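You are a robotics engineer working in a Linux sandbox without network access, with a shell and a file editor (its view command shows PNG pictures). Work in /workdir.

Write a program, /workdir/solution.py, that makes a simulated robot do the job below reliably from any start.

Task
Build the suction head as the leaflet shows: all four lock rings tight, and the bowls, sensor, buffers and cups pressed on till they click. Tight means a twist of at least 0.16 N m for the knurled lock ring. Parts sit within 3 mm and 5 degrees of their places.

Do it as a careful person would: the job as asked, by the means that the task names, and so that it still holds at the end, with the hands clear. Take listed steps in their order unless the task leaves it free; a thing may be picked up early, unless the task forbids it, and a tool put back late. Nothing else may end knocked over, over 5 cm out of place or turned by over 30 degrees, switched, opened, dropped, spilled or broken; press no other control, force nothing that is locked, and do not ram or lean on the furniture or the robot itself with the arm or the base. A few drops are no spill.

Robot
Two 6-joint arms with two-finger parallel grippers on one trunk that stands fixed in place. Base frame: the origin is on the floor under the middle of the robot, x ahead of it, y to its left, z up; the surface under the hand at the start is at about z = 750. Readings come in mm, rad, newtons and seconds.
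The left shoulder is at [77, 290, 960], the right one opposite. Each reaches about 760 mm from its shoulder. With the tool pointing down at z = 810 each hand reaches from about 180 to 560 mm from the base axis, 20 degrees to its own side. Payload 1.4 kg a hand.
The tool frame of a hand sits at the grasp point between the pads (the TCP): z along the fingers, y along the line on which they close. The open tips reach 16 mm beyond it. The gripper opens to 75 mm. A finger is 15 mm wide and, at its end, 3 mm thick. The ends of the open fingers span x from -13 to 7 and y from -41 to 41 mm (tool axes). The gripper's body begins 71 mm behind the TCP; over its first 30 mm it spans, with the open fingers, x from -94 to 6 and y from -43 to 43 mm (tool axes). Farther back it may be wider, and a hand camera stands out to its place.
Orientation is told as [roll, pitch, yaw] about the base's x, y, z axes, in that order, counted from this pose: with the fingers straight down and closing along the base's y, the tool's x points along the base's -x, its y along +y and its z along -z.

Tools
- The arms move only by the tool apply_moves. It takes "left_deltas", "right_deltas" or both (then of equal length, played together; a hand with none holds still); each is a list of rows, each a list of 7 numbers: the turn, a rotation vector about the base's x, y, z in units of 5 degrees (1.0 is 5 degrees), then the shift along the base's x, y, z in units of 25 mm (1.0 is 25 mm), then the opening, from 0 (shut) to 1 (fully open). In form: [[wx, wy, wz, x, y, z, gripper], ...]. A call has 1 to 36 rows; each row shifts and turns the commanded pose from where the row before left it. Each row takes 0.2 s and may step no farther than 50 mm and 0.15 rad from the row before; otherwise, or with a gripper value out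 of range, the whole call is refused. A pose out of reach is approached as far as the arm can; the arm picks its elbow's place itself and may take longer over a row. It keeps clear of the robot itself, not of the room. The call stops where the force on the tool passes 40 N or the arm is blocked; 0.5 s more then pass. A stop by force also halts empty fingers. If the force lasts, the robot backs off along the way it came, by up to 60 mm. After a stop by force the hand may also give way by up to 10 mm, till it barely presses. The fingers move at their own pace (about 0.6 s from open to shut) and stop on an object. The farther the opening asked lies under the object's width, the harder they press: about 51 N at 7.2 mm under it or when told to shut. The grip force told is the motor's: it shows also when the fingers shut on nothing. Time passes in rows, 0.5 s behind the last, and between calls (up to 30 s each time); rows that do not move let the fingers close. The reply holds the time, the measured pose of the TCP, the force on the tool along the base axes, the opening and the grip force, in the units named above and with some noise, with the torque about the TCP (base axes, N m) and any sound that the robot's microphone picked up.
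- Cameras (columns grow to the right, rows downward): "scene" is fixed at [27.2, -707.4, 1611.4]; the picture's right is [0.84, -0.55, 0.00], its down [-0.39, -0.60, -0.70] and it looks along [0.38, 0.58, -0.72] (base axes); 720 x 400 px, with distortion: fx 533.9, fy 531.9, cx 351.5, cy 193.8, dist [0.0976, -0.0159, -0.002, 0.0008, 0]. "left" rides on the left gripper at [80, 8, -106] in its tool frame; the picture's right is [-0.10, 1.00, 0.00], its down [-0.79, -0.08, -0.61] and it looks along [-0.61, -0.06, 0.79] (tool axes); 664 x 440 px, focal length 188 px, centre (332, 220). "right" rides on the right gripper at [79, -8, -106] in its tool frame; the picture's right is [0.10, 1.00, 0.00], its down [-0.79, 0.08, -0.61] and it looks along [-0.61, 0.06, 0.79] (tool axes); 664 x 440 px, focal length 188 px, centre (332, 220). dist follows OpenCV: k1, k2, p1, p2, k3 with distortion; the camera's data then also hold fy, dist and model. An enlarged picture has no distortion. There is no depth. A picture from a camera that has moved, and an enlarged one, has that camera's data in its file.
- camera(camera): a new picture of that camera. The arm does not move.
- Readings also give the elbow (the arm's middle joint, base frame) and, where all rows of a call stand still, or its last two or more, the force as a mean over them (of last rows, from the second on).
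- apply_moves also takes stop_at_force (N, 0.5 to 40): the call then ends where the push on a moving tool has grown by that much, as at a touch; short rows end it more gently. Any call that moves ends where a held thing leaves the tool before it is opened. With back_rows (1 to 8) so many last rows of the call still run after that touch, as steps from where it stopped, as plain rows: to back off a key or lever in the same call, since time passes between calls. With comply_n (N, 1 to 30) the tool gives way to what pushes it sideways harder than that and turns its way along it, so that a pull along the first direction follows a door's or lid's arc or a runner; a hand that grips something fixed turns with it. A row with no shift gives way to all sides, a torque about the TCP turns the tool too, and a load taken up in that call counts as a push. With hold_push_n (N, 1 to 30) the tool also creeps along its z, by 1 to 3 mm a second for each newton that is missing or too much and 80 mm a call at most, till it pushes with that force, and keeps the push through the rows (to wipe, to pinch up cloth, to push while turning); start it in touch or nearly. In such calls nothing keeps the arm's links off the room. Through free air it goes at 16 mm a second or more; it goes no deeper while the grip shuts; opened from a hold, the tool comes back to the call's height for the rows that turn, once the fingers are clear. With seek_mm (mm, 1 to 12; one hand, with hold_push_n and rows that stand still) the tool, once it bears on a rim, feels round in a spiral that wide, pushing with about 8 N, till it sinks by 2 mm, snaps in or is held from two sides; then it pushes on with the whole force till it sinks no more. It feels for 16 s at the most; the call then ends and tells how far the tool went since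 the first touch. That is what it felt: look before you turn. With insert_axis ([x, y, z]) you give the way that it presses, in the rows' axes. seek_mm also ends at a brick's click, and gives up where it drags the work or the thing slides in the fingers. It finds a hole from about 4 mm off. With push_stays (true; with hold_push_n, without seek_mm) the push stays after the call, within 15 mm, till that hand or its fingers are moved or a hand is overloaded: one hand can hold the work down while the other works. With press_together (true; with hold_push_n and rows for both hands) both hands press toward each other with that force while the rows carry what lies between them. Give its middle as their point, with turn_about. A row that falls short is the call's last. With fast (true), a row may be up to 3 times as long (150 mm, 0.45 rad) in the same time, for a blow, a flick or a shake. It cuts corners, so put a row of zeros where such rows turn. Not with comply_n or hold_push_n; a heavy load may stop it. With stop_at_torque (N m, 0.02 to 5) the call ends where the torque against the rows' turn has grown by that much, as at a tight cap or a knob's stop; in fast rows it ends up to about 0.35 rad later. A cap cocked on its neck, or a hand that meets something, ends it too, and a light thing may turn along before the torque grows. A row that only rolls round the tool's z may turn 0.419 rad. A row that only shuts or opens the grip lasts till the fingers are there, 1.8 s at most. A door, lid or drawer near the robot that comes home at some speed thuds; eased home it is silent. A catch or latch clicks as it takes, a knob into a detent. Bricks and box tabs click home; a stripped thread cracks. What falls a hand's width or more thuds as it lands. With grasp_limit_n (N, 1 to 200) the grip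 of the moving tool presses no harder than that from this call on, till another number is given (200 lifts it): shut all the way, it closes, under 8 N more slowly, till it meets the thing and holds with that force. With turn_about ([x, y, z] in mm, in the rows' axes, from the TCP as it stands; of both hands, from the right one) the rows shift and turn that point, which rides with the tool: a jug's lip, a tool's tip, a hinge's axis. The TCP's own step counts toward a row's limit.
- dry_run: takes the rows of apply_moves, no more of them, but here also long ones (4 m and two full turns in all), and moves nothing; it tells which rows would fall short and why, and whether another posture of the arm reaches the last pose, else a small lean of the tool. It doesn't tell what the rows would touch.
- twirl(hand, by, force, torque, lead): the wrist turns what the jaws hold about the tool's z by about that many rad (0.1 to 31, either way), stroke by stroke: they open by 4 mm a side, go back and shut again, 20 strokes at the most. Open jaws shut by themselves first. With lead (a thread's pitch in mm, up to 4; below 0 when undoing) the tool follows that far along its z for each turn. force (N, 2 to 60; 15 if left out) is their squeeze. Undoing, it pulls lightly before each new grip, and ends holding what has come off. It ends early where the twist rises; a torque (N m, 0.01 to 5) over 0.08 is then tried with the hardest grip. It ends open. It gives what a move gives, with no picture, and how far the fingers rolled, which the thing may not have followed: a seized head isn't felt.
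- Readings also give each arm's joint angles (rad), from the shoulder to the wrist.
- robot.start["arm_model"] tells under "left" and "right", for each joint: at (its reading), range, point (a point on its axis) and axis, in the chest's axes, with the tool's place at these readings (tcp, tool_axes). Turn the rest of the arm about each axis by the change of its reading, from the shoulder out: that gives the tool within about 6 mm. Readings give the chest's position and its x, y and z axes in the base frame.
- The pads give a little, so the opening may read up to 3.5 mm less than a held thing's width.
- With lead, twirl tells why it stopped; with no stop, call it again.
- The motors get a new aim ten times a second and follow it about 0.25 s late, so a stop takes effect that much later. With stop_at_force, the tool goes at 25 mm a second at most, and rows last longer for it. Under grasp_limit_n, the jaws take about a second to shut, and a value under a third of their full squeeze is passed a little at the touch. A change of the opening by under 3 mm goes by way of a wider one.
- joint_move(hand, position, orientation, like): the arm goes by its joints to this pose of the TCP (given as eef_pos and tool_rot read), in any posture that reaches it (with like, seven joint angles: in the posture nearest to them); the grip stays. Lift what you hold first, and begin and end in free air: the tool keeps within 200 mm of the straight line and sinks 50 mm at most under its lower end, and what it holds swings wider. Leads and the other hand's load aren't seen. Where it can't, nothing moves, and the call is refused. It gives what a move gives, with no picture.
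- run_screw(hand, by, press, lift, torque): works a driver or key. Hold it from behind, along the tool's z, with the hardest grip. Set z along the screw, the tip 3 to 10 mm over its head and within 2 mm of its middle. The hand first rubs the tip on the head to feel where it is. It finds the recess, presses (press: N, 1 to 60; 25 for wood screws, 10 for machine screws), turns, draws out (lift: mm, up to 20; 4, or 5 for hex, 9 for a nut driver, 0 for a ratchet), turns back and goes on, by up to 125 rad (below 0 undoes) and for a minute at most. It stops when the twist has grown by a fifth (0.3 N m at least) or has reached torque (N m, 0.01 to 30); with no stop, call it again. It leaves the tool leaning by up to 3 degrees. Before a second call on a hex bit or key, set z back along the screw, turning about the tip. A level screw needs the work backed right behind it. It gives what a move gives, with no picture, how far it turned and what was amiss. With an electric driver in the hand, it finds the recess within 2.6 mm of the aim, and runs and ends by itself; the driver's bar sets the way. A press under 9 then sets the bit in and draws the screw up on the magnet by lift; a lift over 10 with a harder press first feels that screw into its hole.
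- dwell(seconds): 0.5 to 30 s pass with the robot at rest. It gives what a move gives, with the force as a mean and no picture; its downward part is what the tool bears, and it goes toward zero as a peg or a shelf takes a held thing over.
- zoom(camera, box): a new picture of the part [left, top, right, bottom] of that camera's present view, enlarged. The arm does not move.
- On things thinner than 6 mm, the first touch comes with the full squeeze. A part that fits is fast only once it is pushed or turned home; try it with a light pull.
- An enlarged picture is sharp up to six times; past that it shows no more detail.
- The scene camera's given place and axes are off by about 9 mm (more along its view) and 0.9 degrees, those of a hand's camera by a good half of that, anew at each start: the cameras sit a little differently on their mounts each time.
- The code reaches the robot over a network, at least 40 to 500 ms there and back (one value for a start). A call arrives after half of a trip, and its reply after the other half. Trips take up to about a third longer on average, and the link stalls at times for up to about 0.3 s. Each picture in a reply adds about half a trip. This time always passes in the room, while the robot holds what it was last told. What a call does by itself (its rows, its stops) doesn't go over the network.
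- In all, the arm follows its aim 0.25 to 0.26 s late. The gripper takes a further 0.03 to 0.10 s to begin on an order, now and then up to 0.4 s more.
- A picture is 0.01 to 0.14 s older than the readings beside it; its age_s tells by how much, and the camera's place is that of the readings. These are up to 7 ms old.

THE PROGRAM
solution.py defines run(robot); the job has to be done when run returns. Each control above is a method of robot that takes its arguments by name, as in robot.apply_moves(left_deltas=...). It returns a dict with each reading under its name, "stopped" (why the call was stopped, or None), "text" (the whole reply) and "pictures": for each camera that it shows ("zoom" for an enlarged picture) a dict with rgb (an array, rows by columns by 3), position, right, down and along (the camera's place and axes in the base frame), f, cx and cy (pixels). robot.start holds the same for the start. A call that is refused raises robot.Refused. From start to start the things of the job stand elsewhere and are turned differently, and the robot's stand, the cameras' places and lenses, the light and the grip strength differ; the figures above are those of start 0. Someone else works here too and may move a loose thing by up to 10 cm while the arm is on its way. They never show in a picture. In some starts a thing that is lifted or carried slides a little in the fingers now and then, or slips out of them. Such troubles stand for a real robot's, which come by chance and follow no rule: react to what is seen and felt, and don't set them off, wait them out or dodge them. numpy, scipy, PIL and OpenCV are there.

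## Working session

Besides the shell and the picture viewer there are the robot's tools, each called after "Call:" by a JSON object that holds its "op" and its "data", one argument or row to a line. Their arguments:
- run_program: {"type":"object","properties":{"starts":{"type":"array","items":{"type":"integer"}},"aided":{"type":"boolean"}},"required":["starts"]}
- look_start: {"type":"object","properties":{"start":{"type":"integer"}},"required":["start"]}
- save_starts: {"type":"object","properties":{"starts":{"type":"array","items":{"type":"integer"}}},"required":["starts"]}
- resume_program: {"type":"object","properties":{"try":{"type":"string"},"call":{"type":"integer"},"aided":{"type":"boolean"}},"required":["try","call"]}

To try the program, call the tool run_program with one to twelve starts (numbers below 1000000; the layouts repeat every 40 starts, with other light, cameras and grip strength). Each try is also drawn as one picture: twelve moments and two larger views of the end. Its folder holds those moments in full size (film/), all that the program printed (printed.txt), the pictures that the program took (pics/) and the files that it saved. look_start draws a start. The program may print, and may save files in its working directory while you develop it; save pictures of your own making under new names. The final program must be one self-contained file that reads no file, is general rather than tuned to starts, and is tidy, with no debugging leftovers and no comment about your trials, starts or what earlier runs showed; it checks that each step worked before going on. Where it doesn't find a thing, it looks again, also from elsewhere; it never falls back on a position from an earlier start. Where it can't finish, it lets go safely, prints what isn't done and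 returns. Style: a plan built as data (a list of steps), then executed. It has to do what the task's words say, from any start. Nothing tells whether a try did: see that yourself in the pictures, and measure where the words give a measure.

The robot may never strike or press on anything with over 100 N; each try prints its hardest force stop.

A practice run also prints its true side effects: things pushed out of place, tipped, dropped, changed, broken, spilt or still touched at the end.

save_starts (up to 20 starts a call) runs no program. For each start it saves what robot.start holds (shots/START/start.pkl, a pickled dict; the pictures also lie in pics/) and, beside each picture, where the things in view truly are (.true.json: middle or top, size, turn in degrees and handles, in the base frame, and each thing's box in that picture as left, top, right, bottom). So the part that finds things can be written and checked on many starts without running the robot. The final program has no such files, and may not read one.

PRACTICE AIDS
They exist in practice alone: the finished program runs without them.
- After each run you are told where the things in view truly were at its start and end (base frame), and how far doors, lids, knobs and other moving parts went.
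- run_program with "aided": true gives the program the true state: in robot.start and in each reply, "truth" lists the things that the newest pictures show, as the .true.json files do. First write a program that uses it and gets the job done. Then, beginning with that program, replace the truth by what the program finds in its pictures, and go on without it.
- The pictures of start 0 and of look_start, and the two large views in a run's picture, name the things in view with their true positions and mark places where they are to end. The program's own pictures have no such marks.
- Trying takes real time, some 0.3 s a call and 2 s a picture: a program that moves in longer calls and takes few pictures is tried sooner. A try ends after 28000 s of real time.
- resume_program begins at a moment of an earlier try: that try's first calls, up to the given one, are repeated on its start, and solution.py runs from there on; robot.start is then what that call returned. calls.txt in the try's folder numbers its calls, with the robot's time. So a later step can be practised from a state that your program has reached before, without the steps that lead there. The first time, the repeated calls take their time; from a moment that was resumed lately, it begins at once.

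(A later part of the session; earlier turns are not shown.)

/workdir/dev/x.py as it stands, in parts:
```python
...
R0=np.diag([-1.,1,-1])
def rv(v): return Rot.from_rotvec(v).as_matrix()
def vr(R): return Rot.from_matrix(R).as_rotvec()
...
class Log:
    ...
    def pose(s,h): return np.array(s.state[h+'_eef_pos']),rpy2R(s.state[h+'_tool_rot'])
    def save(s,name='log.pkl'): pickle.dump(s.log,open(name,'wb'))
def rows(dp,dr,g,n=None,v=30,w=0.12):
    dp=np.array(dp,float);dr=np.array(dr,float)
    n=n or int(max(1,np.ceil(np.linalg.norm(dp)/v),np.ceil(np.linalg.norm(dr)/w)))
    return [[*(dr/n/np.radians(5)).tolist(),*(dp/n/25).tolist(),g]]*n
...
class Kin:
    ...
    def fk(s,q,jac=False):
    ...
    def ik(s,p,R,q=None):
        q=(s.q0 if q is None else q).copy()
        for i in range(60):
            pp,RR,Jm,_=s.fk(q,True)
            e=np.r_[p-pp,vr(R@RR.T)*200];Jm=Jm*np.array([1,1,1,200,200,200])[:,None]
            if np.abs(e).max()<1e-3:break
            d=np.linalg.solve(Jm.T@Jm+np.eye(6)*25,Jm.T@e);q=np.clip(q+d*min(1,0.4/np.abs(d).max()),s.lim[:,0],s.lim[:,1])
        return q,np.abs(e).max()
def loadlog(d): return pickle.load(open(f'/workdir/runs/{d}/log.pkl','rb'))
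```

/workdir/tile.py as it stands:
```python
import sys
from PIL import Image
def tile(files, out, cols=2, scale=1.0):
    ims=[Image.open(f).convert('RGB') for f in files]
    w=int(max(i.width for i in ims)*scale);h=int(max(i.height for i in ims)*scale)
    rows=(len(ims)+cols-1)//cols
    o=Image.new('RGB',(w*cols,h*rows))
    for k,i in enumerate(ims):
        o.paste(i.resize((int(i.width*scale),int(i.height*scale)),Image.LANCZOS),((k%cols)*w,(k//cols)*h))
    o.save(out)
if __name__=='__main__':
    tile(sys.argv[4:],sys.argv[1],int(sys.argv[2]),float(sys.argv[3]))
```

```bash
cd /workdir && cat >> dev/x.py <<'EOF'
class Arm:
    def __init__(s,b,h):
        s.b=b;s.h=h;s.k=Kin(b.start,h);s.p,s.R=b.pose(h);s.g=1.0;s.q=s.k.q0.copy()
        c=b.start['pictures'][h]; Rc=np.array([c['right'],c['down'],c['along']]).T
        s.cR=s.R.T@Rc; s.cp=s.R.T@(c['position']-s.p); s.f=c['f']
    def go(s,p,R,g=None,n=None,v=30,**k):
        if g is not None: s.g=g
        rs=rows(np.array(p)-s.p,vr(R@s.R.T),s.g,n=n,v=v)
        r=s.b.apply_moves(**{s.h+'_deltas':rs},**k); s.p=np.array(p,float);s.R=R
        return r
    def look(s,pt,size):
        p,R=s.b.pose(s.h); X=(R@s.cR).T@(np.array(pt)-(p+R@s.cp))
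        u=332+s.f*X[0]/X[2];v=220+s.f*X[1]/X[2]; w=min(332,max(55.4,s.f*size/2/X[2]));hh=w*440/664
        u=np.clip(u,w,664-w);v=np.clip(v,hh,440-hh)
        return s.b.zoom(camera=s.h,box=[float(u-w),float(v-hh),float(u+w),float(v+hh)])
EOF
cat > solution.py <<'EOF'
import sys; sys.path.insert(0,'/workdir/dev')
from x import *
def run(robot):
    b=Log(robot); A={h:Arm(b,h) for h in ('left','right')}
    rng=np.random.default_rng(1)
    A['left'].go([280,480,1000],R0); A['right'].go([280,-500,1000],R0)
    b.camera(camera='scene')
    for u in range(150,600,110):
        for v in (90,160,230,300): b.zoom(camera='scene',box=[u,v,u+144,v+80])
    C=np.array([425,-95,790.])
    for h in A:
        a=A[h]; sg=1 if h=='left' else -1; n=0
        while n<45:
            p=np.array([rng.uniform(270,470),rng.uniform(-330,150),rng.uniform(875,1020)])
            rad=np.arctan2(p[1]-300*sg,p[0]-60)
            R=rv([0,0,rad+rng.uniform(-1.8,1.8)])@rv([rng.normal()*0.25,rng.normal()*0.25,0])@R0
            q,e=a.k.ik(p,R)
            if e>0.1 or (q<a.k.lim[:,0]+0.05).any() or (q>a.k.lim[:,1]-0.05).any() or q[2]<0.35: continue
            X=(R@a.cR).T@(C-(p+R@a.cp))
            if X[2]<50 or abs(X[0]/X[2])>0.9 or not -0.85<X[1]/X[2]<-0.2: continue
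            if (p+R@a.cp)[2]<900 or (p+R@np.array([-94,0,-71]))[2]<925: continue
            n+=1
            rs=[];q0,_=a.k.ik(a.p,a.R); m=int(np.ceil(max(np.abs(q-q0).sum()/0.13,1))); m=min(m,36)
            pp,RR=a.p,a.R
            for i in range(1,m+1):
                p1,R1=a.k.fk(q0+(q-q0)*i/m); p1[2]=max(p1[2],875); rs+=rows(p1-pp,vr(R1@RR.T),1.0,n=1); pp,RR=p1,R1
            try: r=b.apply_moves(**{h+'_deltas':rs})
            except robot.Refused as e: print('ref',e); continue
            a.p,a.R=pp,RR
            if r['stopped'] : print(r['stopped']); a.p,a.R=b.pose(h)
            a.look(C,400)
        b.joint_move(hand=h,position=[280,500*sg,1000],orientation=[0,0,0])
    b.save()
EOF
```

```text
(no output)
```

Call:
{"op": "run_program", "data": {
  "starts": [1,41]
}}

```text
start 1: the program crashed; ended at 6 s after 20 calls; force stops 0; side effects: none; picture: runs/007_start1/film.png
truly, at the start (base frame, mm): coil spring middle [413.0, 52.0, 775.0], turned -16.0 degrees; coil spring middle [307.0, 249.0, 775.0], turned -10.0 degrees; coil spring middle [330.0, -18.0, 775.0], turned 13.0 degrees; coil spring middle [256.0, 146.0, 775.0], turned -107.0 degrees; air filter middle [254.0, 15.0, 774.0], turned 151.0 degrees; air filter middle [396.0, 296.0, 774.0], turned -17.0 degrees; knurled lock ring middle [344.0, 355.0, 757.0], turned 27.0 degrees; suction cup middle [446.0, -256.0, 780.0], turned 66.0 degrees; knurled lock ring middle [228.0, 240.0, 757.0], turned -103.0 degrees; suction cup middle [282.0, -200.0, 780.0], turned 126.0 degrees; knurled lock ring middle [439.0, 130.0, 769.0], turned -34.0 degrees; suction cup middle [254.0, -428.0, 780.0], turned -14.0 degrees; knurled lock ring middle [346.0, 72.0, 769.0],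 turned 40.0 degrees; suction cup middle [496.0, -420.0, 780.0], turned 58.0 degrees; filter bowl middle [292.0, -295.0, 780.0], turned 12.0 degrees; buffer peg middle [346.0, -207.0, 790.0], turned 168.0 degrees
truly, at the end (base frame, mm): coil spring middle [413.0, 52.0, 775.0], turned -16.0 degrees; coil spring middle [307.0, 249.0, 775.0], turned -10.0 degrees; coil spring middle [330.0, -18.0, 775.0], turned 13.0 degrees; coil spring middle [256.0, 146.0, 775.0], turned -107.0 degrees; air filter middle [254.0, 15.0, 774.0], turned 151.0 degrees; air filter middle [396.0, 296.0, 774.0], turned -17.0 degrees; knurled lock ring middle [344.0, 355.0, 757.0], turned 27.0 degrees; suction cup middle [446.0, -256.0, 780.0], turned 66.0 degrees; knurled lock ring middle [228.0, 240.0, 757.0], turned -103.0 degrees; suction cup middle [282.0, -200.0, 780.0], turned 126.0 degrees; knurled lock ring middle [439.0, 130.0, 769.0], turned -34.0 degrees; suction cup middle [254.0, -428.0, 780.0], turned -14.0 degrees; knurled lock ring middle [346.0, 72.0, 769.0], turned 40.0 degrees; suction cup middle [496.0, -420.0, 780.0], turned 58.0 degrees; filter bowl middle [292.0, -295.0, 780.0], turned 12.0 degrees; buffer peg middle [346.0, -207.0, 790.0], turned 168.0 degrees
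Traceback (most recent call last):
  File "solution.py", line 9, in run
    for v in (90,160,230,300): b.zoom(camera='scene',box=[u,v,u+144,v+80])
                               ~~~~~~^^^^^^^^^^^^^^^^^^^^^^^^^^^^^^^^^^^^^
  File "/workdir/dev/x.py", line 14, in f
    r=getattr(s.r,n)(**k); s.log.append((n,k,r)); s.state.update({a:b for a,b in r.items()}); return r
Refused: 734 is not a number from 0 to 720

start 41: the program crashed; ended at 9 s after 20 calls; force stops 0; side effects: none; picture: runs/007_start41/film.png
truly, at the start (base frame, mm): coil spring middle [413.0, 52.0, 775.0], turned -16.0 degrees; coil spring middle [307.0, 249.0, 775.0], turned -10.0 degrees; coil spring middle [330.0, -18.0, 775.0], turned 13.0 degrees; coil spring middle [256.0, 146.0, 775.0], turned -107.0 degrees; air filter middle [254.0, 15.0, 774.0], turned 151.0 degrees; air filter middle [396.0, 296.0, 774.0], turned -17.0 degrees; knurled lock ring middle [344.0, 355.0, 757.0], turned 27.0 degrees; suction cup middle [446.0, -256.0, 780.0], turned 66.0 degrees; knurled lock ring middle [228.0, 240.0, 757.0], turned -103.0 degrees; suction cup middle [282.0, -200.0, 780.0], turned 126.0 degrees; knurled lock ring middle [439.0, 130.0, 769.0], turned -34.0 degrees; suction cup middle [254.0, -428.0, 780.0], turned -14.0 degrees; knurled lock ring middle [346.0, 72.0, 769.0], turned 40.0 degrees; suction cup middle [496.0, -420.0, 780.0], turned 58.0 degrees; filter bowl middle [292.0, -295.0, 780.0], turned 12.0 degrees; buffer peg middle [346.0, -207.0, 790.0], turned 168.0 degrees
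truly, at the end (base frame, mm): coil spring middle [413.0, 52.0, 775.0], turned -16.0 degrees; coil spring middle [307.0, 249.0, 775.0], turned -10.0 degrees; coil spring middle [330.0, -18.0, 775.0], turned 13.0 degrees; coil spring middle [256.0, 146.0, 775.0], turned -107.0 degrees; air filter middle [254.0, 15.0, 774.0], turned 151.0 degrees; air filter middle [396.0, 296.0, 774.0], turned -17.0 degrees; knurled lock ring middle [344.0, 355.0, 757.0], turned 27.0 degrees; suction cup middle [446.0, -256.0, 780.0], turned 66.0 degrees; knurled lock ring middle [228.0, 240.0, 757.0], turned -103.0 degrees; suction cup middle [282.0, -200.0, 780.0], turned 126.0 degrees; knurled lock ring middle [439.0, 130.0, 769.0], turned -34.0 degrees; suction cup middle [254.0, -428.0, 780.0], turned -14.0 degrees; knurled lock ring middle [346.0, 72.0, 769.0], turned 40.0 degrees; suction cup middle [496.0, -420.0, 780.0], turned 58.0 degrees; filter bowl middle [292.0, -295.0, 780.0], turned 12.0 degrees; buffer peg middle [346.0, -207.0, 790.0], turned 168.0 degrees
Traceback (most recent call last):
  File "solution.py", line 9, in run
    for v in (90,160,230,300): b.zoom(camera='scene',box=[u,v,u+144,v+80])
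                               ~~~~~~^^^^^^^^^^^^^^^^^^^^^^^^^^^^^^^^^^^^^
  File "/workdir/dev/x.py", line 14, in f
    r=getattr(s.r,n)(**k); s.log.append((n,k,r)); s.state.update({a:b for a,b in r.items()}); return r
Refused: 734 is not a number from 0 to 720
```

```bash
cd /workdir && sed -i 's/range(150,600,110)/range(150,500,110)/' solution.py
```

```text
(no output)
```

Call:
{"op": "run_program", "data": {
  "starts": [1,41,81]
}}

```text
start 1: the program ran to its end; ended at 499 s after 201 calls; force stops 0; side effects: none; picture: runs/008_start1/film.png
truly, at the start (base frame, mm): coil spring middle [413.0, 52.0, 775.0], turned -16.0 degrees; coil spring middle [307.0, 249.0, 775.0], turned -10.0 degrees; coil spring middle [330.0, -18.0, 775.0], turned 13.0 degrees; coil spring middle [256.0, 146.0, 775.0], turned -107.0 degrees; air filter middle [254.0, 15.0, 774.0], turned 151.0 degrees; air filter middle [396.0, 296.0, 774.0], turned -17.0 degrees; knurled lock ring middle [344.0, 355.0, 757.0], turned 27.0 degrees; suction cup middle [446.0, -256.0, 780.0], turned 66.0 degrees; knurled lock ring middle [228.0, 240.0, 757.0], turned -103.0 degrees; suction cup middle [282.0, -200.0, 780.0], turned 126.0 degrees; knurled lock ring middle [439.0, 130.0, 769.0], turned -34.0 degrees; suction cup middle [254.0, -428.0, 780.0], turned -14.0 degrees; knurled lock ring middle [346.0, 72.0, 769.0], turned 40.0 degrees; suction cup middle [496.0, -420.0, 780.0], turned 58.0 degrees; filter bowl middle [292.0, -295.0, 780.0], turned 12.0 degrees; buffer peg middle [346.0, -207.0, 790.0], turned 168.0 degrees
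truly, at the end (base frame, mm): coil spring middle [413.0, 52.0, 775.0], turned -16.0 degrees; coil spring middle [307.0, 249.0, 775.0], turned -10.0 degrees; coil spring middle [330.0, -18.0, 775.0], turned 13.0 degrees; coil spring middle [256.0, 146.0, 775.0], turned -107.0 degrees; air filter middle [254.0, 15.0, 774.0], turned 151.0 degrees; air filter middle [396.0, 296.0, 774.0], turned -17.0 degrees; knurled lock ring middle [344.0, 355.0, 757.0], turned 27.0 degrees; suction cup middle [446.0, -256.0, 780.0], turned 66.0 degrees; knurled lock ring middle [228.0, 240.0, 757.0], turned -103.0 degrees; suction cup middle [282.0, -200.0, 780.0], turned 126.0 degrees; knurled lock ring middle [439.0, 130.0, 769.0], turned -34.0 degrees; suction cup middle [254.0, -428.0, 780.0], turned -14.0 degrees; knurled lock ring middle [346.0, 72.0, 769.0], turned 40.0 degrees; suction cup middle [496.0, -420.0, 780.0], turned 58.0 degrees; filter bowl middle [292.0, -295.0, 780.0], turned 12.0 degrees; buffer peg middle [346.0, -207.0, 790.0], turned 168.0 degrees

start 41: the program ran to its end; ended at 504 s after 201 calls; force stops 0; side effects: none; picture: runs/008_start41/film.png
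truly, at the start (base frame, mm): coil spring middle [413.0, 52.0, 775.0], turned -16.0 degrees; coil spring middle [307.0, 249.0, 775.0], turned -10.0 degrees; coil spring middle [330.0, -18.0, 775.0], turned 13.0 degrees; coil spring middle [256.0, 146.0, 775.0], turned -107.0 degrees; air filter middle [254.0, 15.0, 774.0], turned 151.0 degrees; air filter middle [396.0, 296.0, 774.0], turned -17.0 degrees; knurled lock ring middle [344.0, 355.0, 757.0], turned 27.0 degrees; suction cup middle [446.0, -256.0, 780.0], turned 66.0 degrees; knurled lock ring middle [228.0, 240.0, 757.0], turned -103.0 degrees; suction cup middle [282.0, -200.0, 780.0], turned 126.0 degrees; knurled lock ring middle [439.0, 130.0, 769.0], turned -34.0 degrees; suction cup middle [254.0, -428.0, 780.0], turned -14.0 degrees; knurled lock ring middle [346.0, 72.0, 769.0], turned 40.0 degrees; suction cup middle [496.0, -420.0, 780.0], turned 58.0 degrees; filter bowl middle [292.0, -295.0, 780.0], turned 12.0 degrees; buffer peg middle [346.0, -207.0, 790.0], turned 168.0 degrees
truly, at the end (base frame, mm): coil spring middle [413.0, 52.0, 775.0], turned -16.0 degrees; coil spring middle [307.0, 249.0, 775.0], turned -10.0 degrees; coil spring middle [330.0, -18.0, 775.0], turned 13.0 degrees; coil spring middle [256.0, 146.0, 775.0], turned -107.0 degrees; air filter middle [254.0, 15.0, 774.0], turned 151.0 degrees; air filter middle [396.0, 296.0, 774.0], turned -17.0 degrees; knurled lock ring middle [344.0, 355.0, 757.0], turned 27.0 degrees; suction cup middle [446.0, -256.0, 780.0], turned 66.0 degrees; knurled lock ring middle [228.0, 240.0, 757.0], turned -103.0 degrees; suction cup middle [282.0, -200.0, 780.0], turned 126.0 degrees; knurled lock ring middle [439.0, 130.0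, 769.0], turned -34.0 degrees; suction cup middle [254.0, -428.0, 780.0], turned -14.0 degrees; knurled lock ring middle [346.0, 72.0, 769.0], turned 40.0 degrees; suction cup middle [496.0, -420.0, 780.0], turned 58.0 degrees; filter bowl middle [292.0, -295.0, 780.0], turned 12.0 degrees; buffer peg middle [346.0, -207.0, 790.0], turned 168.0 degrees

start 81: the program ran to its end; ended at 497 s after 201 calls; force stops 0; side effects: none; picture: runs/008_start81/film.png
truly, at the start (base frame, mm): coil spring middle [413.0, 52.0, 775.0], turned -16.0 degrees; coil spring middle [307.0, 249.0, 775.0], turned -10.0 degrees; coil spring middle [330.0, -18.0, 775.0], turned 13.0 degrees; coil spring middle [256.0, 146.0, 775.0], turned -107.0 degrees; air filter middle [254.0, 15.0, 774.0], turned 151.0 degrees; air filter middle [396.0, 296.0, 774.0], turned -17.0 degrees; knurled lock ring middle [344.0, 355.0, 757.0], turned 27.0 degrees; suction cup middle [446.0, -256.0, 780.0], turned 66.0 degrees; knurled lock ring middle [228.0, 240.0, 757.0], turned -103.0 degrees; suction cup middle [282.0, -200.0, 780.0], turned 126.0 degrees; knurled lock ring middle [439.0, 130.0, 769.0], turned -34.0 degrees; suction cup middle [254.0, -428.0, 780.0], turned -14.0 degrees; knurled lock ring middle [346.0, 72.0, 769.0], turned 40.0 degrees; suction cup middle [496.0, -420.0, 780.0], turned 58.0 degrees; filter bowl middle [292.0, -295.0, 780.0], turned 12.0 degrees; buffer peg middle [346.0, -207.0, 790.0], turned 168.0 degrees
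truly, at the end (base frame, mm): coil spring middle [413.0, 52.0, 775.0], turned -16.0 degrees; coil spring middle [307.0, 249.0, 775.0], turned -10.0 degrees; coil spring middle [330.0, -18.0, 775.0], turned 13.0 degrees; coil spring middle [256.0, 146.0, 775.0], turned -107.0 degrees; air filter middle [254.0, 15.0, 774.0], turned 151.0 degrees; air filter middle [396.0, 296.0, 774.0], turned -17.0 degrees; knurled lock ring middle [344.0, 355.0, 757.0], turned 27.0 degrees; suction cup middle [446.0, -256.0, 780.0], turned 66.0 degrees; knurled lock ring middle [228.0, 240.0, 757.0], turned -103.0 degrees; suction cup middle [282.0, -200.0, 780.0], turned 126.0 degrees; knurled lock ring middle [439.0, 130.0, 769.0], turned -34.0 degrees; suction cup middle [254.0, -428.0, 780.0], turned -14.0 degrees; knurled lock ring middle [346.0, 72.0, 769.0], turned 40.0 degrees; suction cup middle [496.0, -420.0, 780.0], turned 58.0 degrees; filter bowl middle [292.0, -295.0, 780.0], turned 12.0 degrees; buffer peg middle [346.0, -207.0, 790.0], turned 168.0 degrees
```

```bash
cd /workdir; P=runs/008_start1/pics; python3 tile.py tmp/a.png 3 0.8 $P/003_scene.png $P/0{21,23,25,27,29}_zoom.png runs/008_start41/pics/003_scene.png  runs/008_start41/pics/021_zoom.png runs/008_start81/pics/023_zoom.png; cat runs/008_start{1,41,81}/pics/003_scene.json
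```

```text
{"position": [-32.6, -231.5, 1783.3], "right": [0.3959, -0.9183, 0.0], "down": [-0.8373, -0.361, -0.4106], "along": [0.3771, 0.1626, -0.9118], "f": 543.3, "cx": 351.5, "cy": 193.8, "fy": 541.3, "dist": [0.0976, -0.0159, -0.002, 0.0008, 0], "model": "radial", "age_s": 0.099}Traceback (most recent call last):
  File "/workdir/tile.py", line 12, in <module>
    tile(sys.argv[4:],sys.argv[1],int(sys.argv[2]),float(sys.argv[3]))
    ~~~~^^^^^^^^^^^^^^^^^^^^^^^^^^^^^^^^^^^^^^^^^^^^^^^^^^^^^^^^^^^^^^
  File "/workdir/tile.py", line 4, in tile
    ims=[Image.open(f).convert('RGB') for f in files]
         ~~~~~~~~~~^^^
    fp = builtins.open(filename, "rb")
FileNotFoundError: [Errno 2] No such file or directory: 'runs/008_start1/pics/021_zoom.png'
cat: runs/008_start41/pics/003_scene.json: No such file or directory
cat: runs/008_start81/pics/003_scene.json: No such file or directory
```

View /workdir/tmp/a.png

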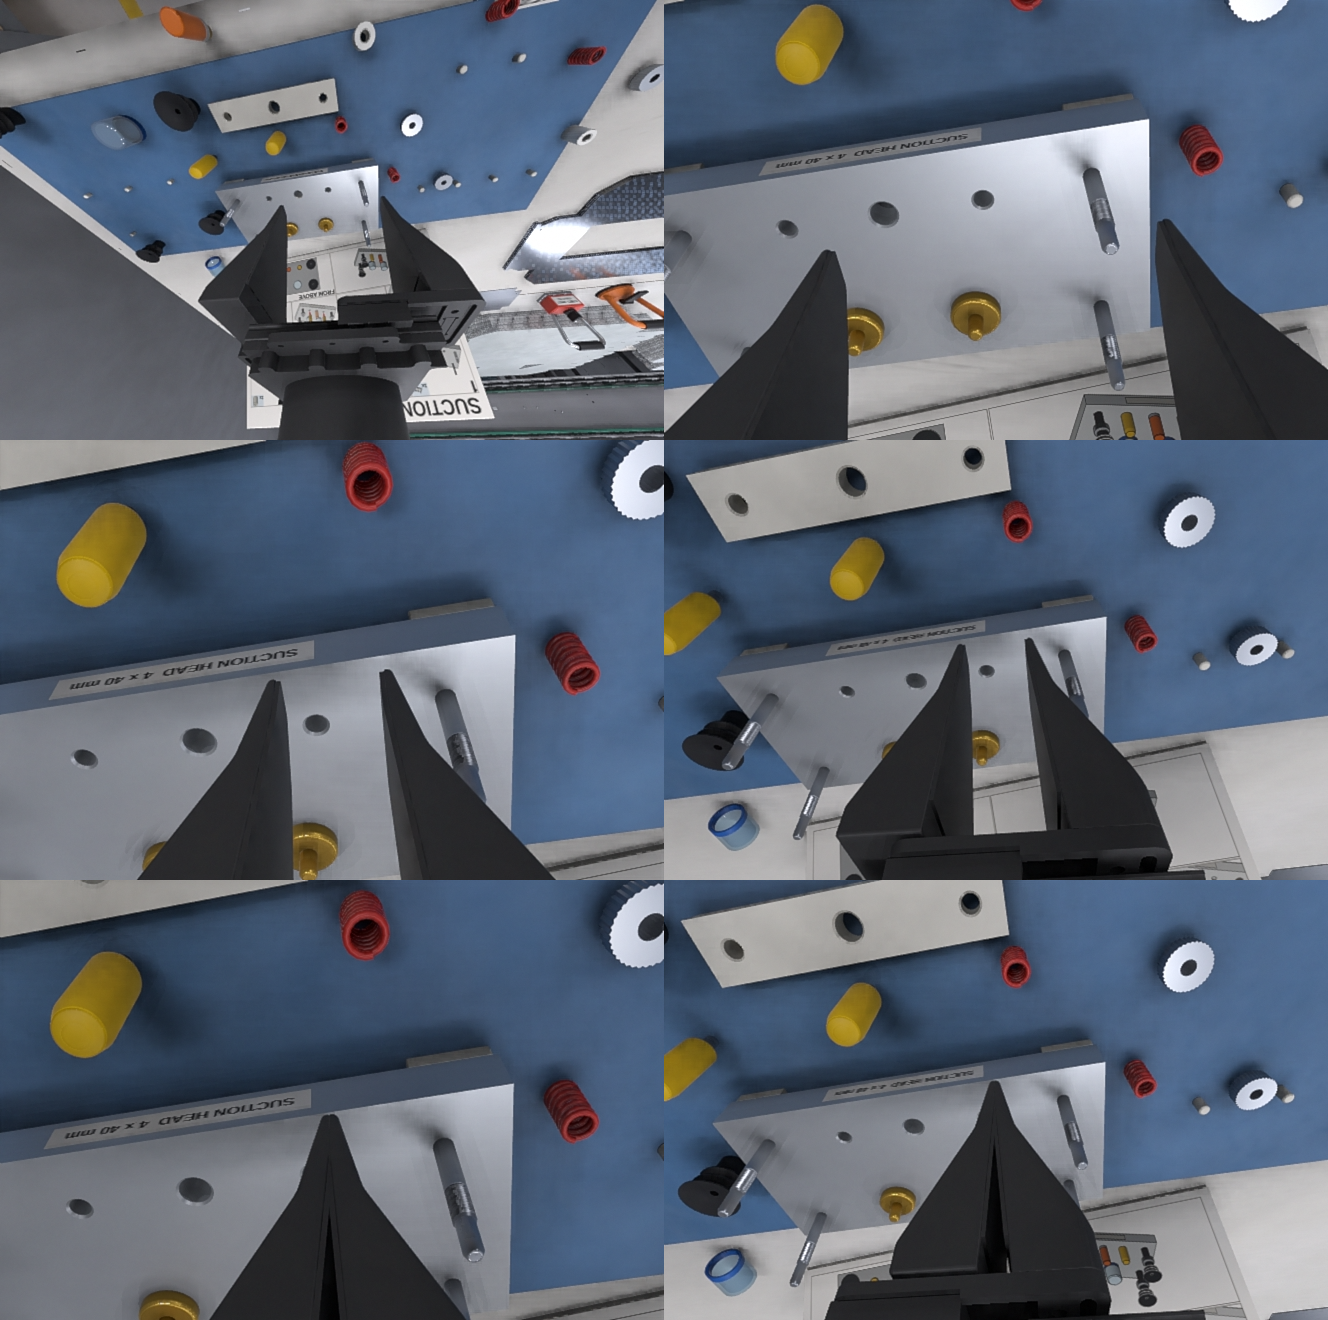

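```bash
cd /workdir; ls runs/008_start1/pics | head -5; ls runs/008_start41 runs/008_start41/pics | head -20; cat >> dev/x.py <<'EOF'
def pics(L):
    out=[];st={}
    for i,(n,a,r) in enumerate(L):
        st.update(r)
        if n in('zoom','camera'):
            p=dict(list(r['pictures'].values())[0]);p['cam']=a['camera'];p['i']=i;p['st']=dict(st)
            p['R']=np.array([p['right'],p['down'],p['along']]).T; u,_,v=np.linalg.svd(p['R']);p['R']=u@v; out.append(p)
    return out
def tile(ims,out,cols=2,scale=1.0):
    w=int(max(i.shape[1] for i in ims)*scale);h=int(max(i.shape[0] for i in ims)*scale)
    o=np.zeros((h*((len(ims)+cols-1)//cols),w*cols,3),np.uint8)
    for k,i in enumerate(ims):
        if i.ndim==2:i=np.dstack([i]*3)
        i=cv2.resize(np.clip(i,0,255).astype(np.uint8),(int(i.shape[1]*scale),int(i.shape[0]*scale)),interpolation=cv2.INTER_AREA if scale<1 else cv2.INTER_CUBIC)
        o[k//cols*h:k//cols*h+i.shape[0],k%cols*w:k%cols*w+i.shape[1]]=i
    cv2.imwrite('/workdir/tmp/'+out,o[:,:,::-1])
EOF
rm tmp/a.png; python3 - <<'EOF'
import sys; sys.path.insert(0,'/workdir/dev')
from x import *
ims=[]
for s in (1,41,81):
    P=pics(loadlog(f'008_start{s}')); print(len(P),P[0]['position'],P[0]['f'])
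    ims+=[P[0]['rgb'],P[17+s//20]['rgb'],P[70+s//20]['rgb']]
tile(ims,'a.png',3,0.7)
EOF
```

```text
000_left.json
000_left.png
000_right.json
000_right.png
000_scene.json
runs/008_start41:
calls.txt
film
film.png
log.pkl
pics
printed.txt
solution.py

runs/008_start41/pics:
000_left.json
000_left.png
000_right.json
000_right.png
000_scene.json
000_scene.png
004_scene.json
004_scene.png
005_zoom.json
005_zoom.png
107 [ -32.6 -231.5 1783.3] 543.3
107 [ 238.9 -819.2 1445.3] 465.8
107 [ 150.8 -315.2 1818.6] 450.9
```

View /workdir/tmp/a.png

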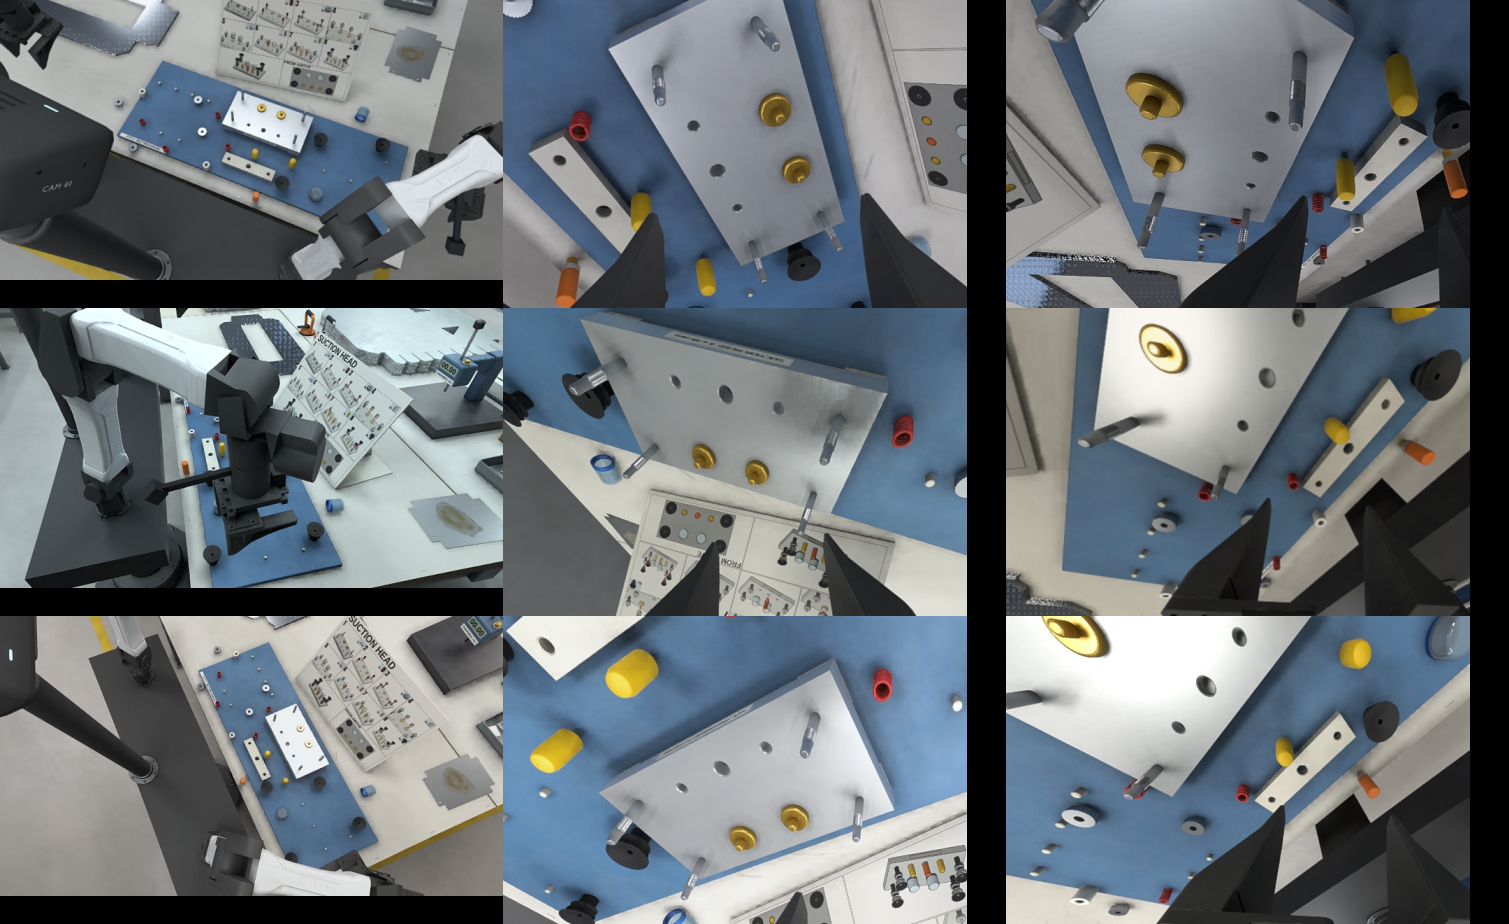

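```bash
cd /workdir; cat >> dev/x.py <<'EOF'
def proj(p,X):
    Y=(np.asarray(X,float)-p['position'])@p['R']
    return np.stack([p['cx']+p['f']*Y[...,0]/Y[...,2],p['cy']+p['f']*Y[...,1]/Y[...,2]],-1)
def ray(p,uv,z):
    uv=np.asarray(uv,float)
    d=np.stack([(uv[...,0]-p['cx'])/p['f'],(uv[...,1]-p['cy'])/p['f'],np.ones(uv.shape[:-1])],-1)@p['R'].T
    return p['position']+d*((z-p['position'][2])/d[...,2])[...,None]
def ortho(P,C,yaw,z,xr,yr,res):
    # picture: right = -y(local), up = +x(local)
    xs=np.arange(xr[1],xr[0],-res);ys=np.arange(yr[1],yr[0],-res)
    G=np.stack([xs[:,None]+0*ys,ys+0*xs[:,None],np.zeros((len(xs),len(ys)))],-1)@rv([0,0,yaw]).T+[C[0],C[1],z]
    o=np.zeros(G.shape,np.uint8)
    for p in P:
        uv=proj(p,G).astype(np.float32)-0.5;h,w=p['rgb'].shape[:2]
        m=(uv[...,0]>=0)&(uv[...,0]<w-1)&(uv[...,1]>=0)&(uv[...,1]<h-1)
        o[m]=cv2.remap(p['rgb'],uv[...,0],uv[...,1],cv2.INTER_LINEAR)[m]
    return o
EOF
python3 - <<'EOF'
import sys; sys.path.insert(0,'/workdir/dev')
from x import *
P=pics(loadlog('008_start1'))[1:17]
o=ortho(P,[380,-60],np.radians(-8),762,(-230,260),(-460,460),0.5)
for y in range(-450,451,50):
    u=int((460-y)*2);cv2.line(o,(u,0),(u,12),(255,0,0));cv2.putText(o,str(y),(u-15,26),0,0.5,(255,0,0))
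for x in range(-200,251,50):
    v=int((260-x)*2);cv2.line(o,(0,v),(12,v),(255,0,0));cv2.putText(o,str(x),(14,v+4),0,0.5,(255,0,0))
tile([o],'a.png',1,1)
EOF
```

```text
(no output)
```

View /workdir/tmp/a.png

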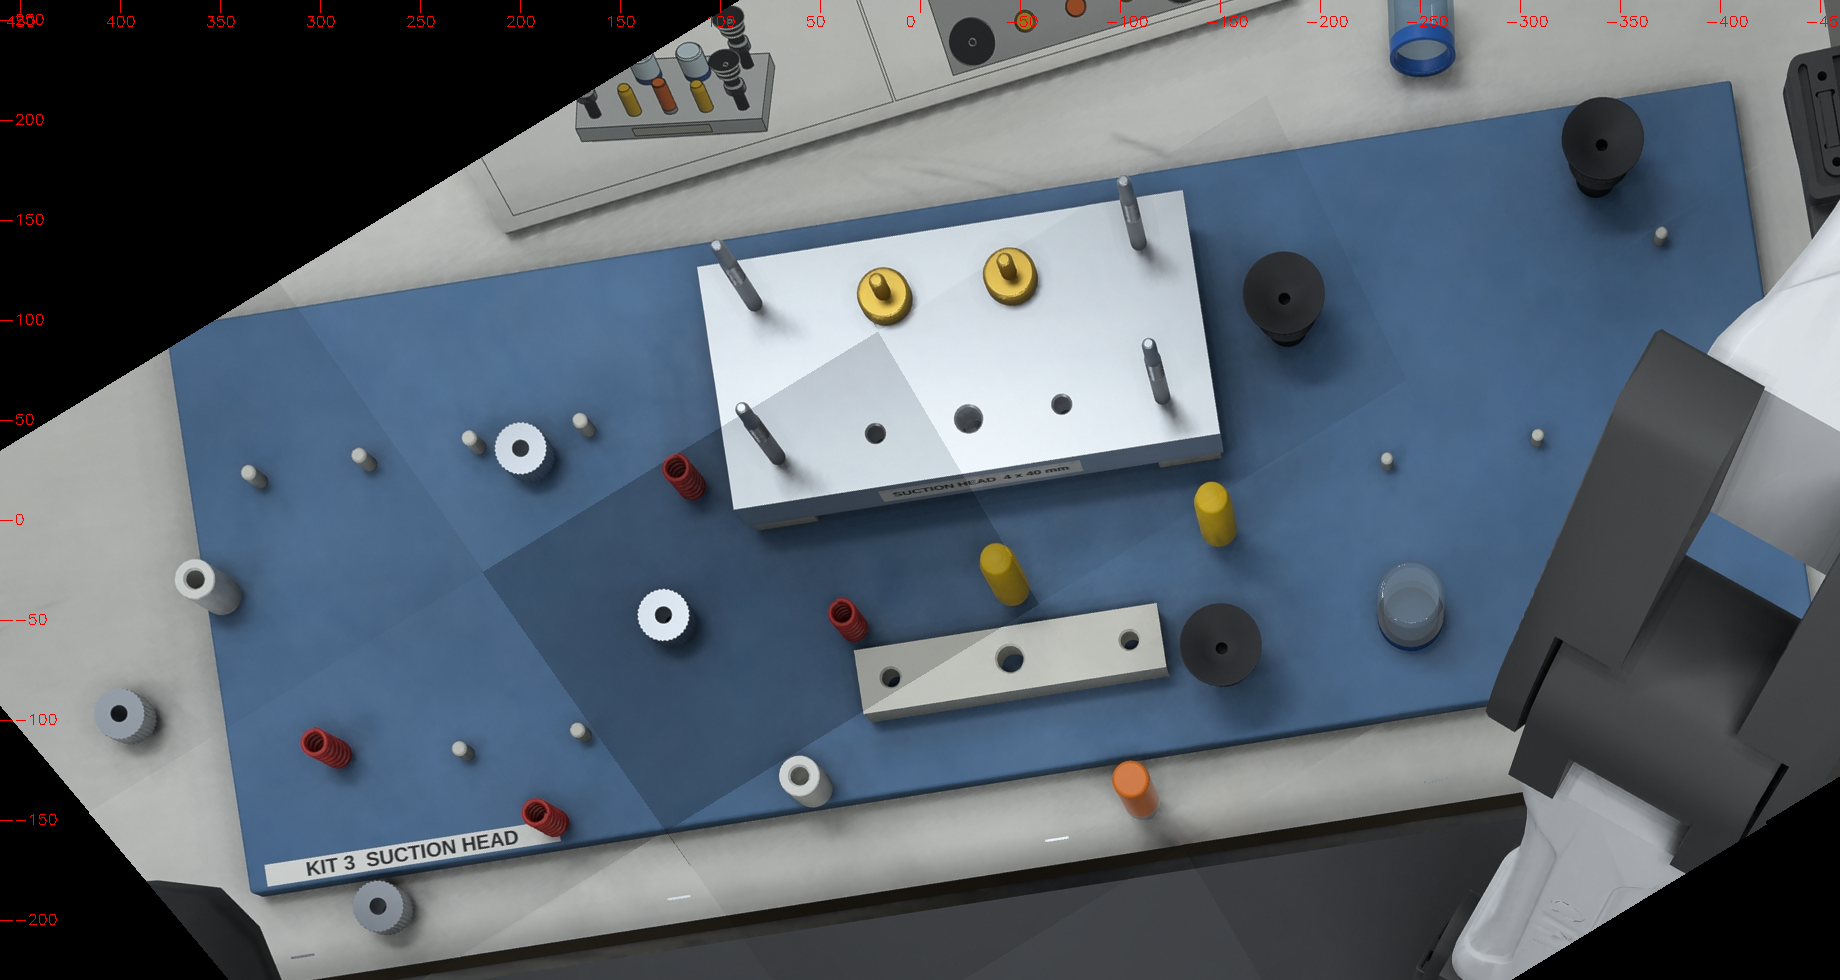

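```bash
cd /workdir; python3 - <<'EOF'
import sys; sys.path.insert(0,'/workdir/dev')
from x import *
np.set_printoptions(precision=1,suppress=True,linewidth=170)
P=pics(loadlog('008_start1'))[1:17]; C=P[0]['position']
def w(u,v,z):
    g=rv([0,0,np.radians(-8)])@np.array([260-v/2,460-u/2,0])+[380,-60,762]
    return C+(g-C)*(z-C[2])/(762-C[2])
z=790
pl=np.array([w(*a,z) for a in[(697,268),(1183,190),(1221,433),(734,510)]]); c=pl.mean(0); d=pl[0]-pl[1]+pl[3]-pl[2]; yaw=np.arctan2(-d[0],d[1]); print(c,np.degrees(yaw))
def l(u,v,z): return ((w(u,v,z)-c)@rv([0,0,yaw]))[:2]
for n,z,pts in [('plate',790,[(697,268),(1183,190),(1221,433),(734,510)]),('stem',790,[(757,306),(1139,245),(1163,398),(780,460)]),('hole',790,[(875,433),(968,418),(1061,404)]),('seat',797,[(884,294),(1010,274)]),
 ('mat',762,[(1730,82),(251,888),(215,320),(170,350),(1807,570)]),('bar',774,[(854,650),(1157,603),(1167,667),(863,713),(890,677),(1010,659),(1129,639)]),
 ('pins',774,[(249,472),(359,455),(469,438),(580,421),(459,748),(577,730),(1387,458),(1538,435),(1661,233)]),('table',750,[(310,979),(1520,793)]),('leaf',750,[(510,235),(1295,2)])]:
    print(n,*[l(u,v,z) for u,v in pts])
EOF
```

```text
[447.8 -94.9 790. ] 1.0512298933246527
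plate [ 59.5 119.4] [  59.8 -120. ] [ -59.8 -119.6] [-59.5 120.2]
stem [36.7 93.5] [ 36.8 -94.6] [-38.6 -94.4] [-39.   94.2]
hole [-33.3  46.6] [-33.2   0.7] [-33.6 -45. ]
seat [29.1 30.5] [ 29.1 -31.1]
mat [  85.4 -398.3] [-196.2  395.4] [ 87.  368.5] [ 75.8 393. ] [-161.6 -398. ]
bar [-130.3   76.5] [-131.  -75.] [-163.   -74.9] [-161.8   77. ] [-146.3   61. ] [-146.9    1.1] [-146.4  -58.6]
pins [  3.5 357.9] [  3.3 302.9] [  3.  247.9] [  2.7 192.4] [-147.5  276.8] [-147.9  217.9] [ -78.1 -198.5] [ -78.6 -274. ] [  10.4 -349.7]
table [-243.   379.3] [-246.4 -240. ]
leaf [112.7 220.2] [ 166.7 -190.6]
```

```bash
cd /workdir; cat > dev/ba.py <<'EOF'
import sys; sys.path.insert(0,'/workdir/dev')
from x import *
from scipy.optimize import least_squares
from scipy.sparse import lil_matrix
np.set_printoptions(precision=2,suppress=True,linewidth=170)
D=dict(hx=60,hy=120,top=28,th=20,sx=38,sy=94,sr=4,sh=62,tr=3,hxp=-33,hyp=46,r1=5,r2=7,ex=30,ey=31,er=13,eh=7,pr=4,ph=20,mx0=-196,mx1=87,my0=-398,my1=395,bx0=-162,bx1=-130,by=76,bz=12,bhy=60,br1=5,br2=7)
def line(a,b,n,m=0.08):
    a=np.array(a,float);b=np.array(b,float);t=np.linspace(m,1-m,n)[:,None];return a+(b-a)*t,np.tile((b-a)/np.linalg.norm(b-a),(n,1))
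def circ(c,r,n,a0=0,a1=2*np.pi):
    t=a0+(np.arange(n)+.5)/n*(a1-a0);return np.array(c)+r*np.c_[np.cos(t),np.sin(t),0*t],np.c_[-np.sin(t),np.cos(t),0*t]
def rect(x0,x1,y0,y1,z,n,k):
    return [line([x0,y0,z],[x0,y1,z],n),line([x1,y0,z],[x1,y1,z],n),line([x0,y0,z],[x1,y0,z],k),line([x0,y1,z],[x1,y1,z],k)]
def sil(c,r,z0,z1,cam,n):
    d=cam[:2]-c;L=np.linalg.norm(d);a=np.arctan2(d[1],d[0]);b=np.arccos(r/L)
    return [line([*(c+r*np.array([np.cos(a+s*b),np.sin(a+s*b)])),z0],[*(c+r*np.array([np.cos(a+s*b),np.sin(a+s*b)])),z1],n) for s in(1,-1)]
def model(d,cam,fine=True):
    E=[('plate',e) for e in rect(-d['hx'],d['hx'],-d['hy'],d['hy'],d['top'],24,12)]
    E+=[('mat',e) for e in rect(d['mx0'],d['mx1'],d['my0'],d['my1'],0,40,14)]
    E+=[('bar',e) for e in rect(d['bx0'],d['bx1'],-d['by'],d['by'],d['bz'],12,4)]
    for y,r in((-1,'1'),(0,'2'),(1,'1')):
        E.append(('hole',circ([d['hxp'],y*d['hyp'],d['top']],d['r'+r],8)))
        E.append(('bhole',circ([(d['bx0']+d['bx1'])/2,y*d['bhy'],d['bz']],d['br'+r],8)))
    if fine:
      for s in(-1,1):
        c=np.array([d['ex'],s*d['ey']]);a=np.arctan2(*(cam[:2]-c)[::-1])
        E.append(('seat',circ([*c,d['top']+d['eh']],d['er'],6,a+np.pi-1.3,a+np.pi+1.3)))
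        E.append(('seat0',circ([*c,d['top']],d['er'],6,a-1.3,a+1.3)))
        for t in(-1,1):
            c=np.array([t*d['sx'],s*d['sy']]);a=np.arctan2(*(cam[:2]-c)[::-1])
            E+=[('stem',e) for e in sil(c,d['sr'],d['top']+5,d['top']+40,cam,5)]
            E.append(('tip',circ([*c,d['top']+d['sh']],d['tr'],3,a+np.pi-.6,a+np.pi+.6)))
    return np.vstack([e[0] for _,e in E]),np.vstack([e[1] for _,e in E]),np.array([n for n,e in E for _ in e[0]])
def search(p,X,T,r):
    u=proj(p,X);t=proj(p,X+T*.1)-u;t/=np.linalg.norm(t,axis=1)[:,None]+1e-9;n=np.c_[-t[:,1],t[:,0]]
    s=np.arange(-r-1,r+1.01,.5)
    G=u[:,None,None]+n[:,None,None]*s[None,:,None,None]+t[:,None,None]*np.array([-1.5,0,1.5])[None,None,:,None]-.5
    G=np.clip(G,-1e4,1e4).astype(np.float32).reshape(len(X),-1,2)
    I=cv2.remap(p['im'],G[...,0],G[...,1],cv2.INTER_LINEAR,borderMode=cv2.BORDER_REPLICATE).reshape(len(X),len(s),3,3).mean(2)
    g=np.linalg.norm(I[:,2:]-I[:,:-2],axis=2);s=s[1:-1]
    w=g*np.exp(-.5*(s/r/.8)**2);pk=(g[:,1:-1]>=g[:,2:])&(g[:,1:-1]>g[:,:-2]);k=np.argmax(w[:,1:-1]*pk,1)+1;i=np.arange(len(X))
    a,b,c=g[i,k-1],g[i,k],g[i,k+1];o=s[k]+.5*np.clip(.5*(a-c)/(a-2*b+c-1e-9),-.5,.5)
    h,w_=p['im'].shape[:2];z=((X-p['position'])@p['R'])[:,2]
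    dark=(I.max(2).min(1)<0)
    ok=(b>5)&(u[:,0]>4)&(u[:,0]<w_-4)&(u[:,1]>4)&(u[:,1]<h-4)&(z>20)&pk.any(1)
    return u+n*o[:,None],n,ok,o
def refine(p,d,rs=(14,8,5,3,2),fine=False):
    for r in rs:
        X,T,N=model(d,p['position'],fine);e,n,ok,o=search(p,X,T,r)
        def f(x): return ((proj(dict(p,position=p['position']+x[:3],R=rv(x[3:]/200)@p['R']),X[ok])-e[ok])*n[ok]).sum(1)
        x=least_squares(lambda x:np.r_[f(x),x*0.03],np.zeros(6),loss='cauchy',f_scale=r/6).x
        p['position']=p['position']+x[:3];p['R']=rv(x[3:]/200)@p['R']
    res=f(np.zeros(6)); return (np.abs(res)<0.8).sum(),ok.sum()
def init(p,d):
    g=np.sqrt((cv2.Sobel(p['im'],-1,1,0)**2+cv2.Sobel(p['im'],-1,0,1)**2).sum(2))/8
    g=cv2.GaussianBlur(np.minimum(g,12),(0,0),3);X,T,N=model(d,p['position'],False);R=p['R'];best=[]
    for a in np.radians(np.arange(-7,7.1,1)):
        Rz=R@rv([0,0,a]);Y=(X-p['position'])@Rz;Y=Y[Y[:,2]>20]
        A=np.radians(np.arange(-8,8.1,.6));W=np.array([[i,j,0] for i in A for j in A]);Rs=Rot.from_rotvec(W).as_matrix()
        Z=Y@Rs;u=(Z[...,:2]/np.maximum(Z[...,2:],1)*p['f']+[p['cx'],p['cy']]).astype(np.float32)
        s=(cv2.remap(g-2,u[...,0],u[...,1],cv2.INTER_LINEAR)).sum(1);k=s.argmax();best.append((s[k],Rz@Rs[k]))
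    p['R']=max(best,key=lambda b:b[0])[1]
def draw(p,d,k=1):
    X,T,N=model(d,p['position']);o=cv2.resize(p['rgb'],None,fx=k,fy=k,interpolation=cv2.INTER_CUBIC)
    for u in proj(p,X)*k:
        if np.abs(u).max()<3000: cv2.circle(o,(int(u[0]),int(u[1])),1,(255,0,0),-1)
    return o
if __name__=='__main__':
    O=np.array([447.8,-94.9,762]);Rm=rv([0,0,np.radians(1.05)]);V=[]
    for s in (1,41,81):
        for p in pics(loadlog(f'008_start{s}'))[17:]:
            p['run']=s;p['im']=cv2.GaussianBlur(p['rgb'].astype(np.float32),(0,0),.7)
            p['read']=(p['position'].copy(),p['R'].copy());p['position']=(p['position']-O)@Rm;p['R']=Rm.T@p['R']
            init(p,D);p['q']=refine(p,D);V.append(p)
    print([p['q'][0]*100//p['q'][1] for p in V])
    pickle.dump(V,open('/workdir/tmp/V.pkl','wb'))
EOF
time python3 dev/ba.py | sed 's/np.int64//g' | tr -d '()'
```

```text
[76, 76, 59, 70, 82, 64, 80, 79, 77, 74, 78, 79, 75, 73, 86, 64, 79, 73, 85, 88, 78, 70, 83, 84, 73, 71, 80, 76, 74, 76, 67, 86, 76, 73, 72, 77, 80, 81, 78, 83, 71, 83, 78, 84, 78, 79, 74, 84, 77, 76, 74, 75, 84, 47, 78, 72, 76, 72, 81, 81, 52, 67, 63, 93, 68, 77, 73, 68, 88, 77, 72, 74, 74, 70, 71, 79, 80, 75, 47, 84, 73, 65, 65, 75, 88, 74, 80, 77, 79, 72, 77, 77, 71, 70, 81, 73, 72, 77, 81, 71, 76, 82, 82, 76, 85, 64, 78, 71, 64, 86, 71, 76, 82, 84, 73, 78, 85, 74, 69, 76, 63, 88, 75, 78, 75, 75, 77, 79, 69, 81, 74, 78, 79, 83, 76, 84, 74, 77, 77, 74, 77, 76, 86, 69, 85, 66, 75, 75, 82, 83, 84, 66, 73, 95, 75, 77, 76, 71, 75, 83, 74, 75, 74, 76, 80, 77, 84, 67, 73, 79, 75, 79, 65, 77, 76, 72, 83, 75, 81, 78, 72, 71, 71, 70, 84, 72, 71, 79, 77, 73, 73, 80, 82, 75, 67, 65, 75, 70, 72, 88, 70, 76, 81, 82, 69, 73, 84, 78, 74, 77, 64, 86, 73, 78, 70, 78, 79, 75, 71, 83, 72, 75, 81, 84, 79, 80, 77, 81, 77,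 76, 67, 84, 64, 89, 80, 92, 71, 76, 86, 80, 68, 90, 90, 74, 72, 86, 65, 85, 60, 70, 79, 75, 60, 80, 79, 71, 73, 52, 79, 73, 56, 71, 77, 87, 74, 80, 79, 77, 82, 67]
real	0m31.205s
user	0m29.527s
sys	0m4.025s
```

```bash
cd /workdir; cat > dev/ba2.py <<'EOF'
from ba import *
V=pickle.load(open('/workdir/tmp/V.pkl','rb')); V=[p for p in V if p['q'][0]/p['q'][1]>.6]
d=dict(D);K=[k for k in d if k not in('hy','th','pr','ph')]
for it,r in enumerate((4,3,3,2,2,2)):
    H=np.zeros((len(K),)*2);g=np.zeros(len(K));st={}
    for p in V:
        refine(p,d,(r,),True)
        X,T,N=model(d,p['position']);e,n,ok,o=search(p,X,T,r)
        def f(x,X): return ((proj(dict(p,position=p['position']+x[:3],R=rv(x[3:]/200)@p['R']),X[ok])-e[ok])*n[ok]).sum(1)
        z=np.zeros(6);r0=f(z,X);A=np.array([(f(np.eye(6)[i]*.01,X)-r0)/.01 for i in range(6)]).T
        B=np.array([(f(z,model({**d,k:d[k]+.01},p['position'])[0])-r0)/.01 for k in K]).T
        w=1/np.sqrt(1+(r0/(r/5))**2);A*=w[:,None];B*=w[:,None];rr=r0*w
        Pm=np.linalg.solve(A.T@A+np.eye(6)*1e-4,A.T);B=B-A@(Pm@B);rr=rr-A@(Pm@rr);H+=B.T@B;g+=B.T@rr
        for a,b in zip(N[ok],r0): st.setdefault(a,[]).append(b)
    dx=-np.linalg.solve(H+np.eye(len(K))*1e-2,g)
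    for k,v in zip(K,dx): d[k]+=v*1.3
print({k:round(float(v),2) for k,v in d.items()});print({str(k):round(float(np.median(np.abs(v))),2) for k,v in st.items()})
for p in V: p['q']=refine(p,d,(3,2,1.5),True)
tile([draw(p,d,1) for p in V[3:200:50]],'a.png',2,1)
pickle.dump((d,[{k:v for k,v in p.items() if k not in('im',)} for p in V]),open('/workdir/tmp/V2.pkl','wb'))
EOF
cd dev; time python3 ba2.py
```

```text
{'hx': 60.03, 'hy': 120.0, 'top': 33.21, 'th': 20.0, 'sx': 37.97, 'sy': 94.92, 'sr': 3.84, 'sh': 63.64, 'tr': 1.94, 'hxp': -33.91, 'hyp': 45.97, 'r1': 4.97, 'r2': 6.95, 'ex': 29.97, 'ey': 30.98, 'er': 12.83, 'eh': 5.58, 'pr': 4.0, 'ph': 20.0, 'mx0': -199.57, 'mx1': 89.77, 'my0': -400.28, 'my1': 399.85, 'bx0': -163.02, 'bx1': -130.69, 'by': 76.13, 'bz': 15.7, 'bhy': 59.86, 'br1': 4.41, 'br2': 6.45}
{'plate': 0.07, 'mat': 0.08, 'bar': 0.14, 'hole': 0.19, 'bhole': 0.39, 'seat': 0.24, 'seat0': 0.09, 'stem': 0.15, 'tip': 0.81}
real	0m57.080s
user	0m56.439s
sys	0m0.698s
```

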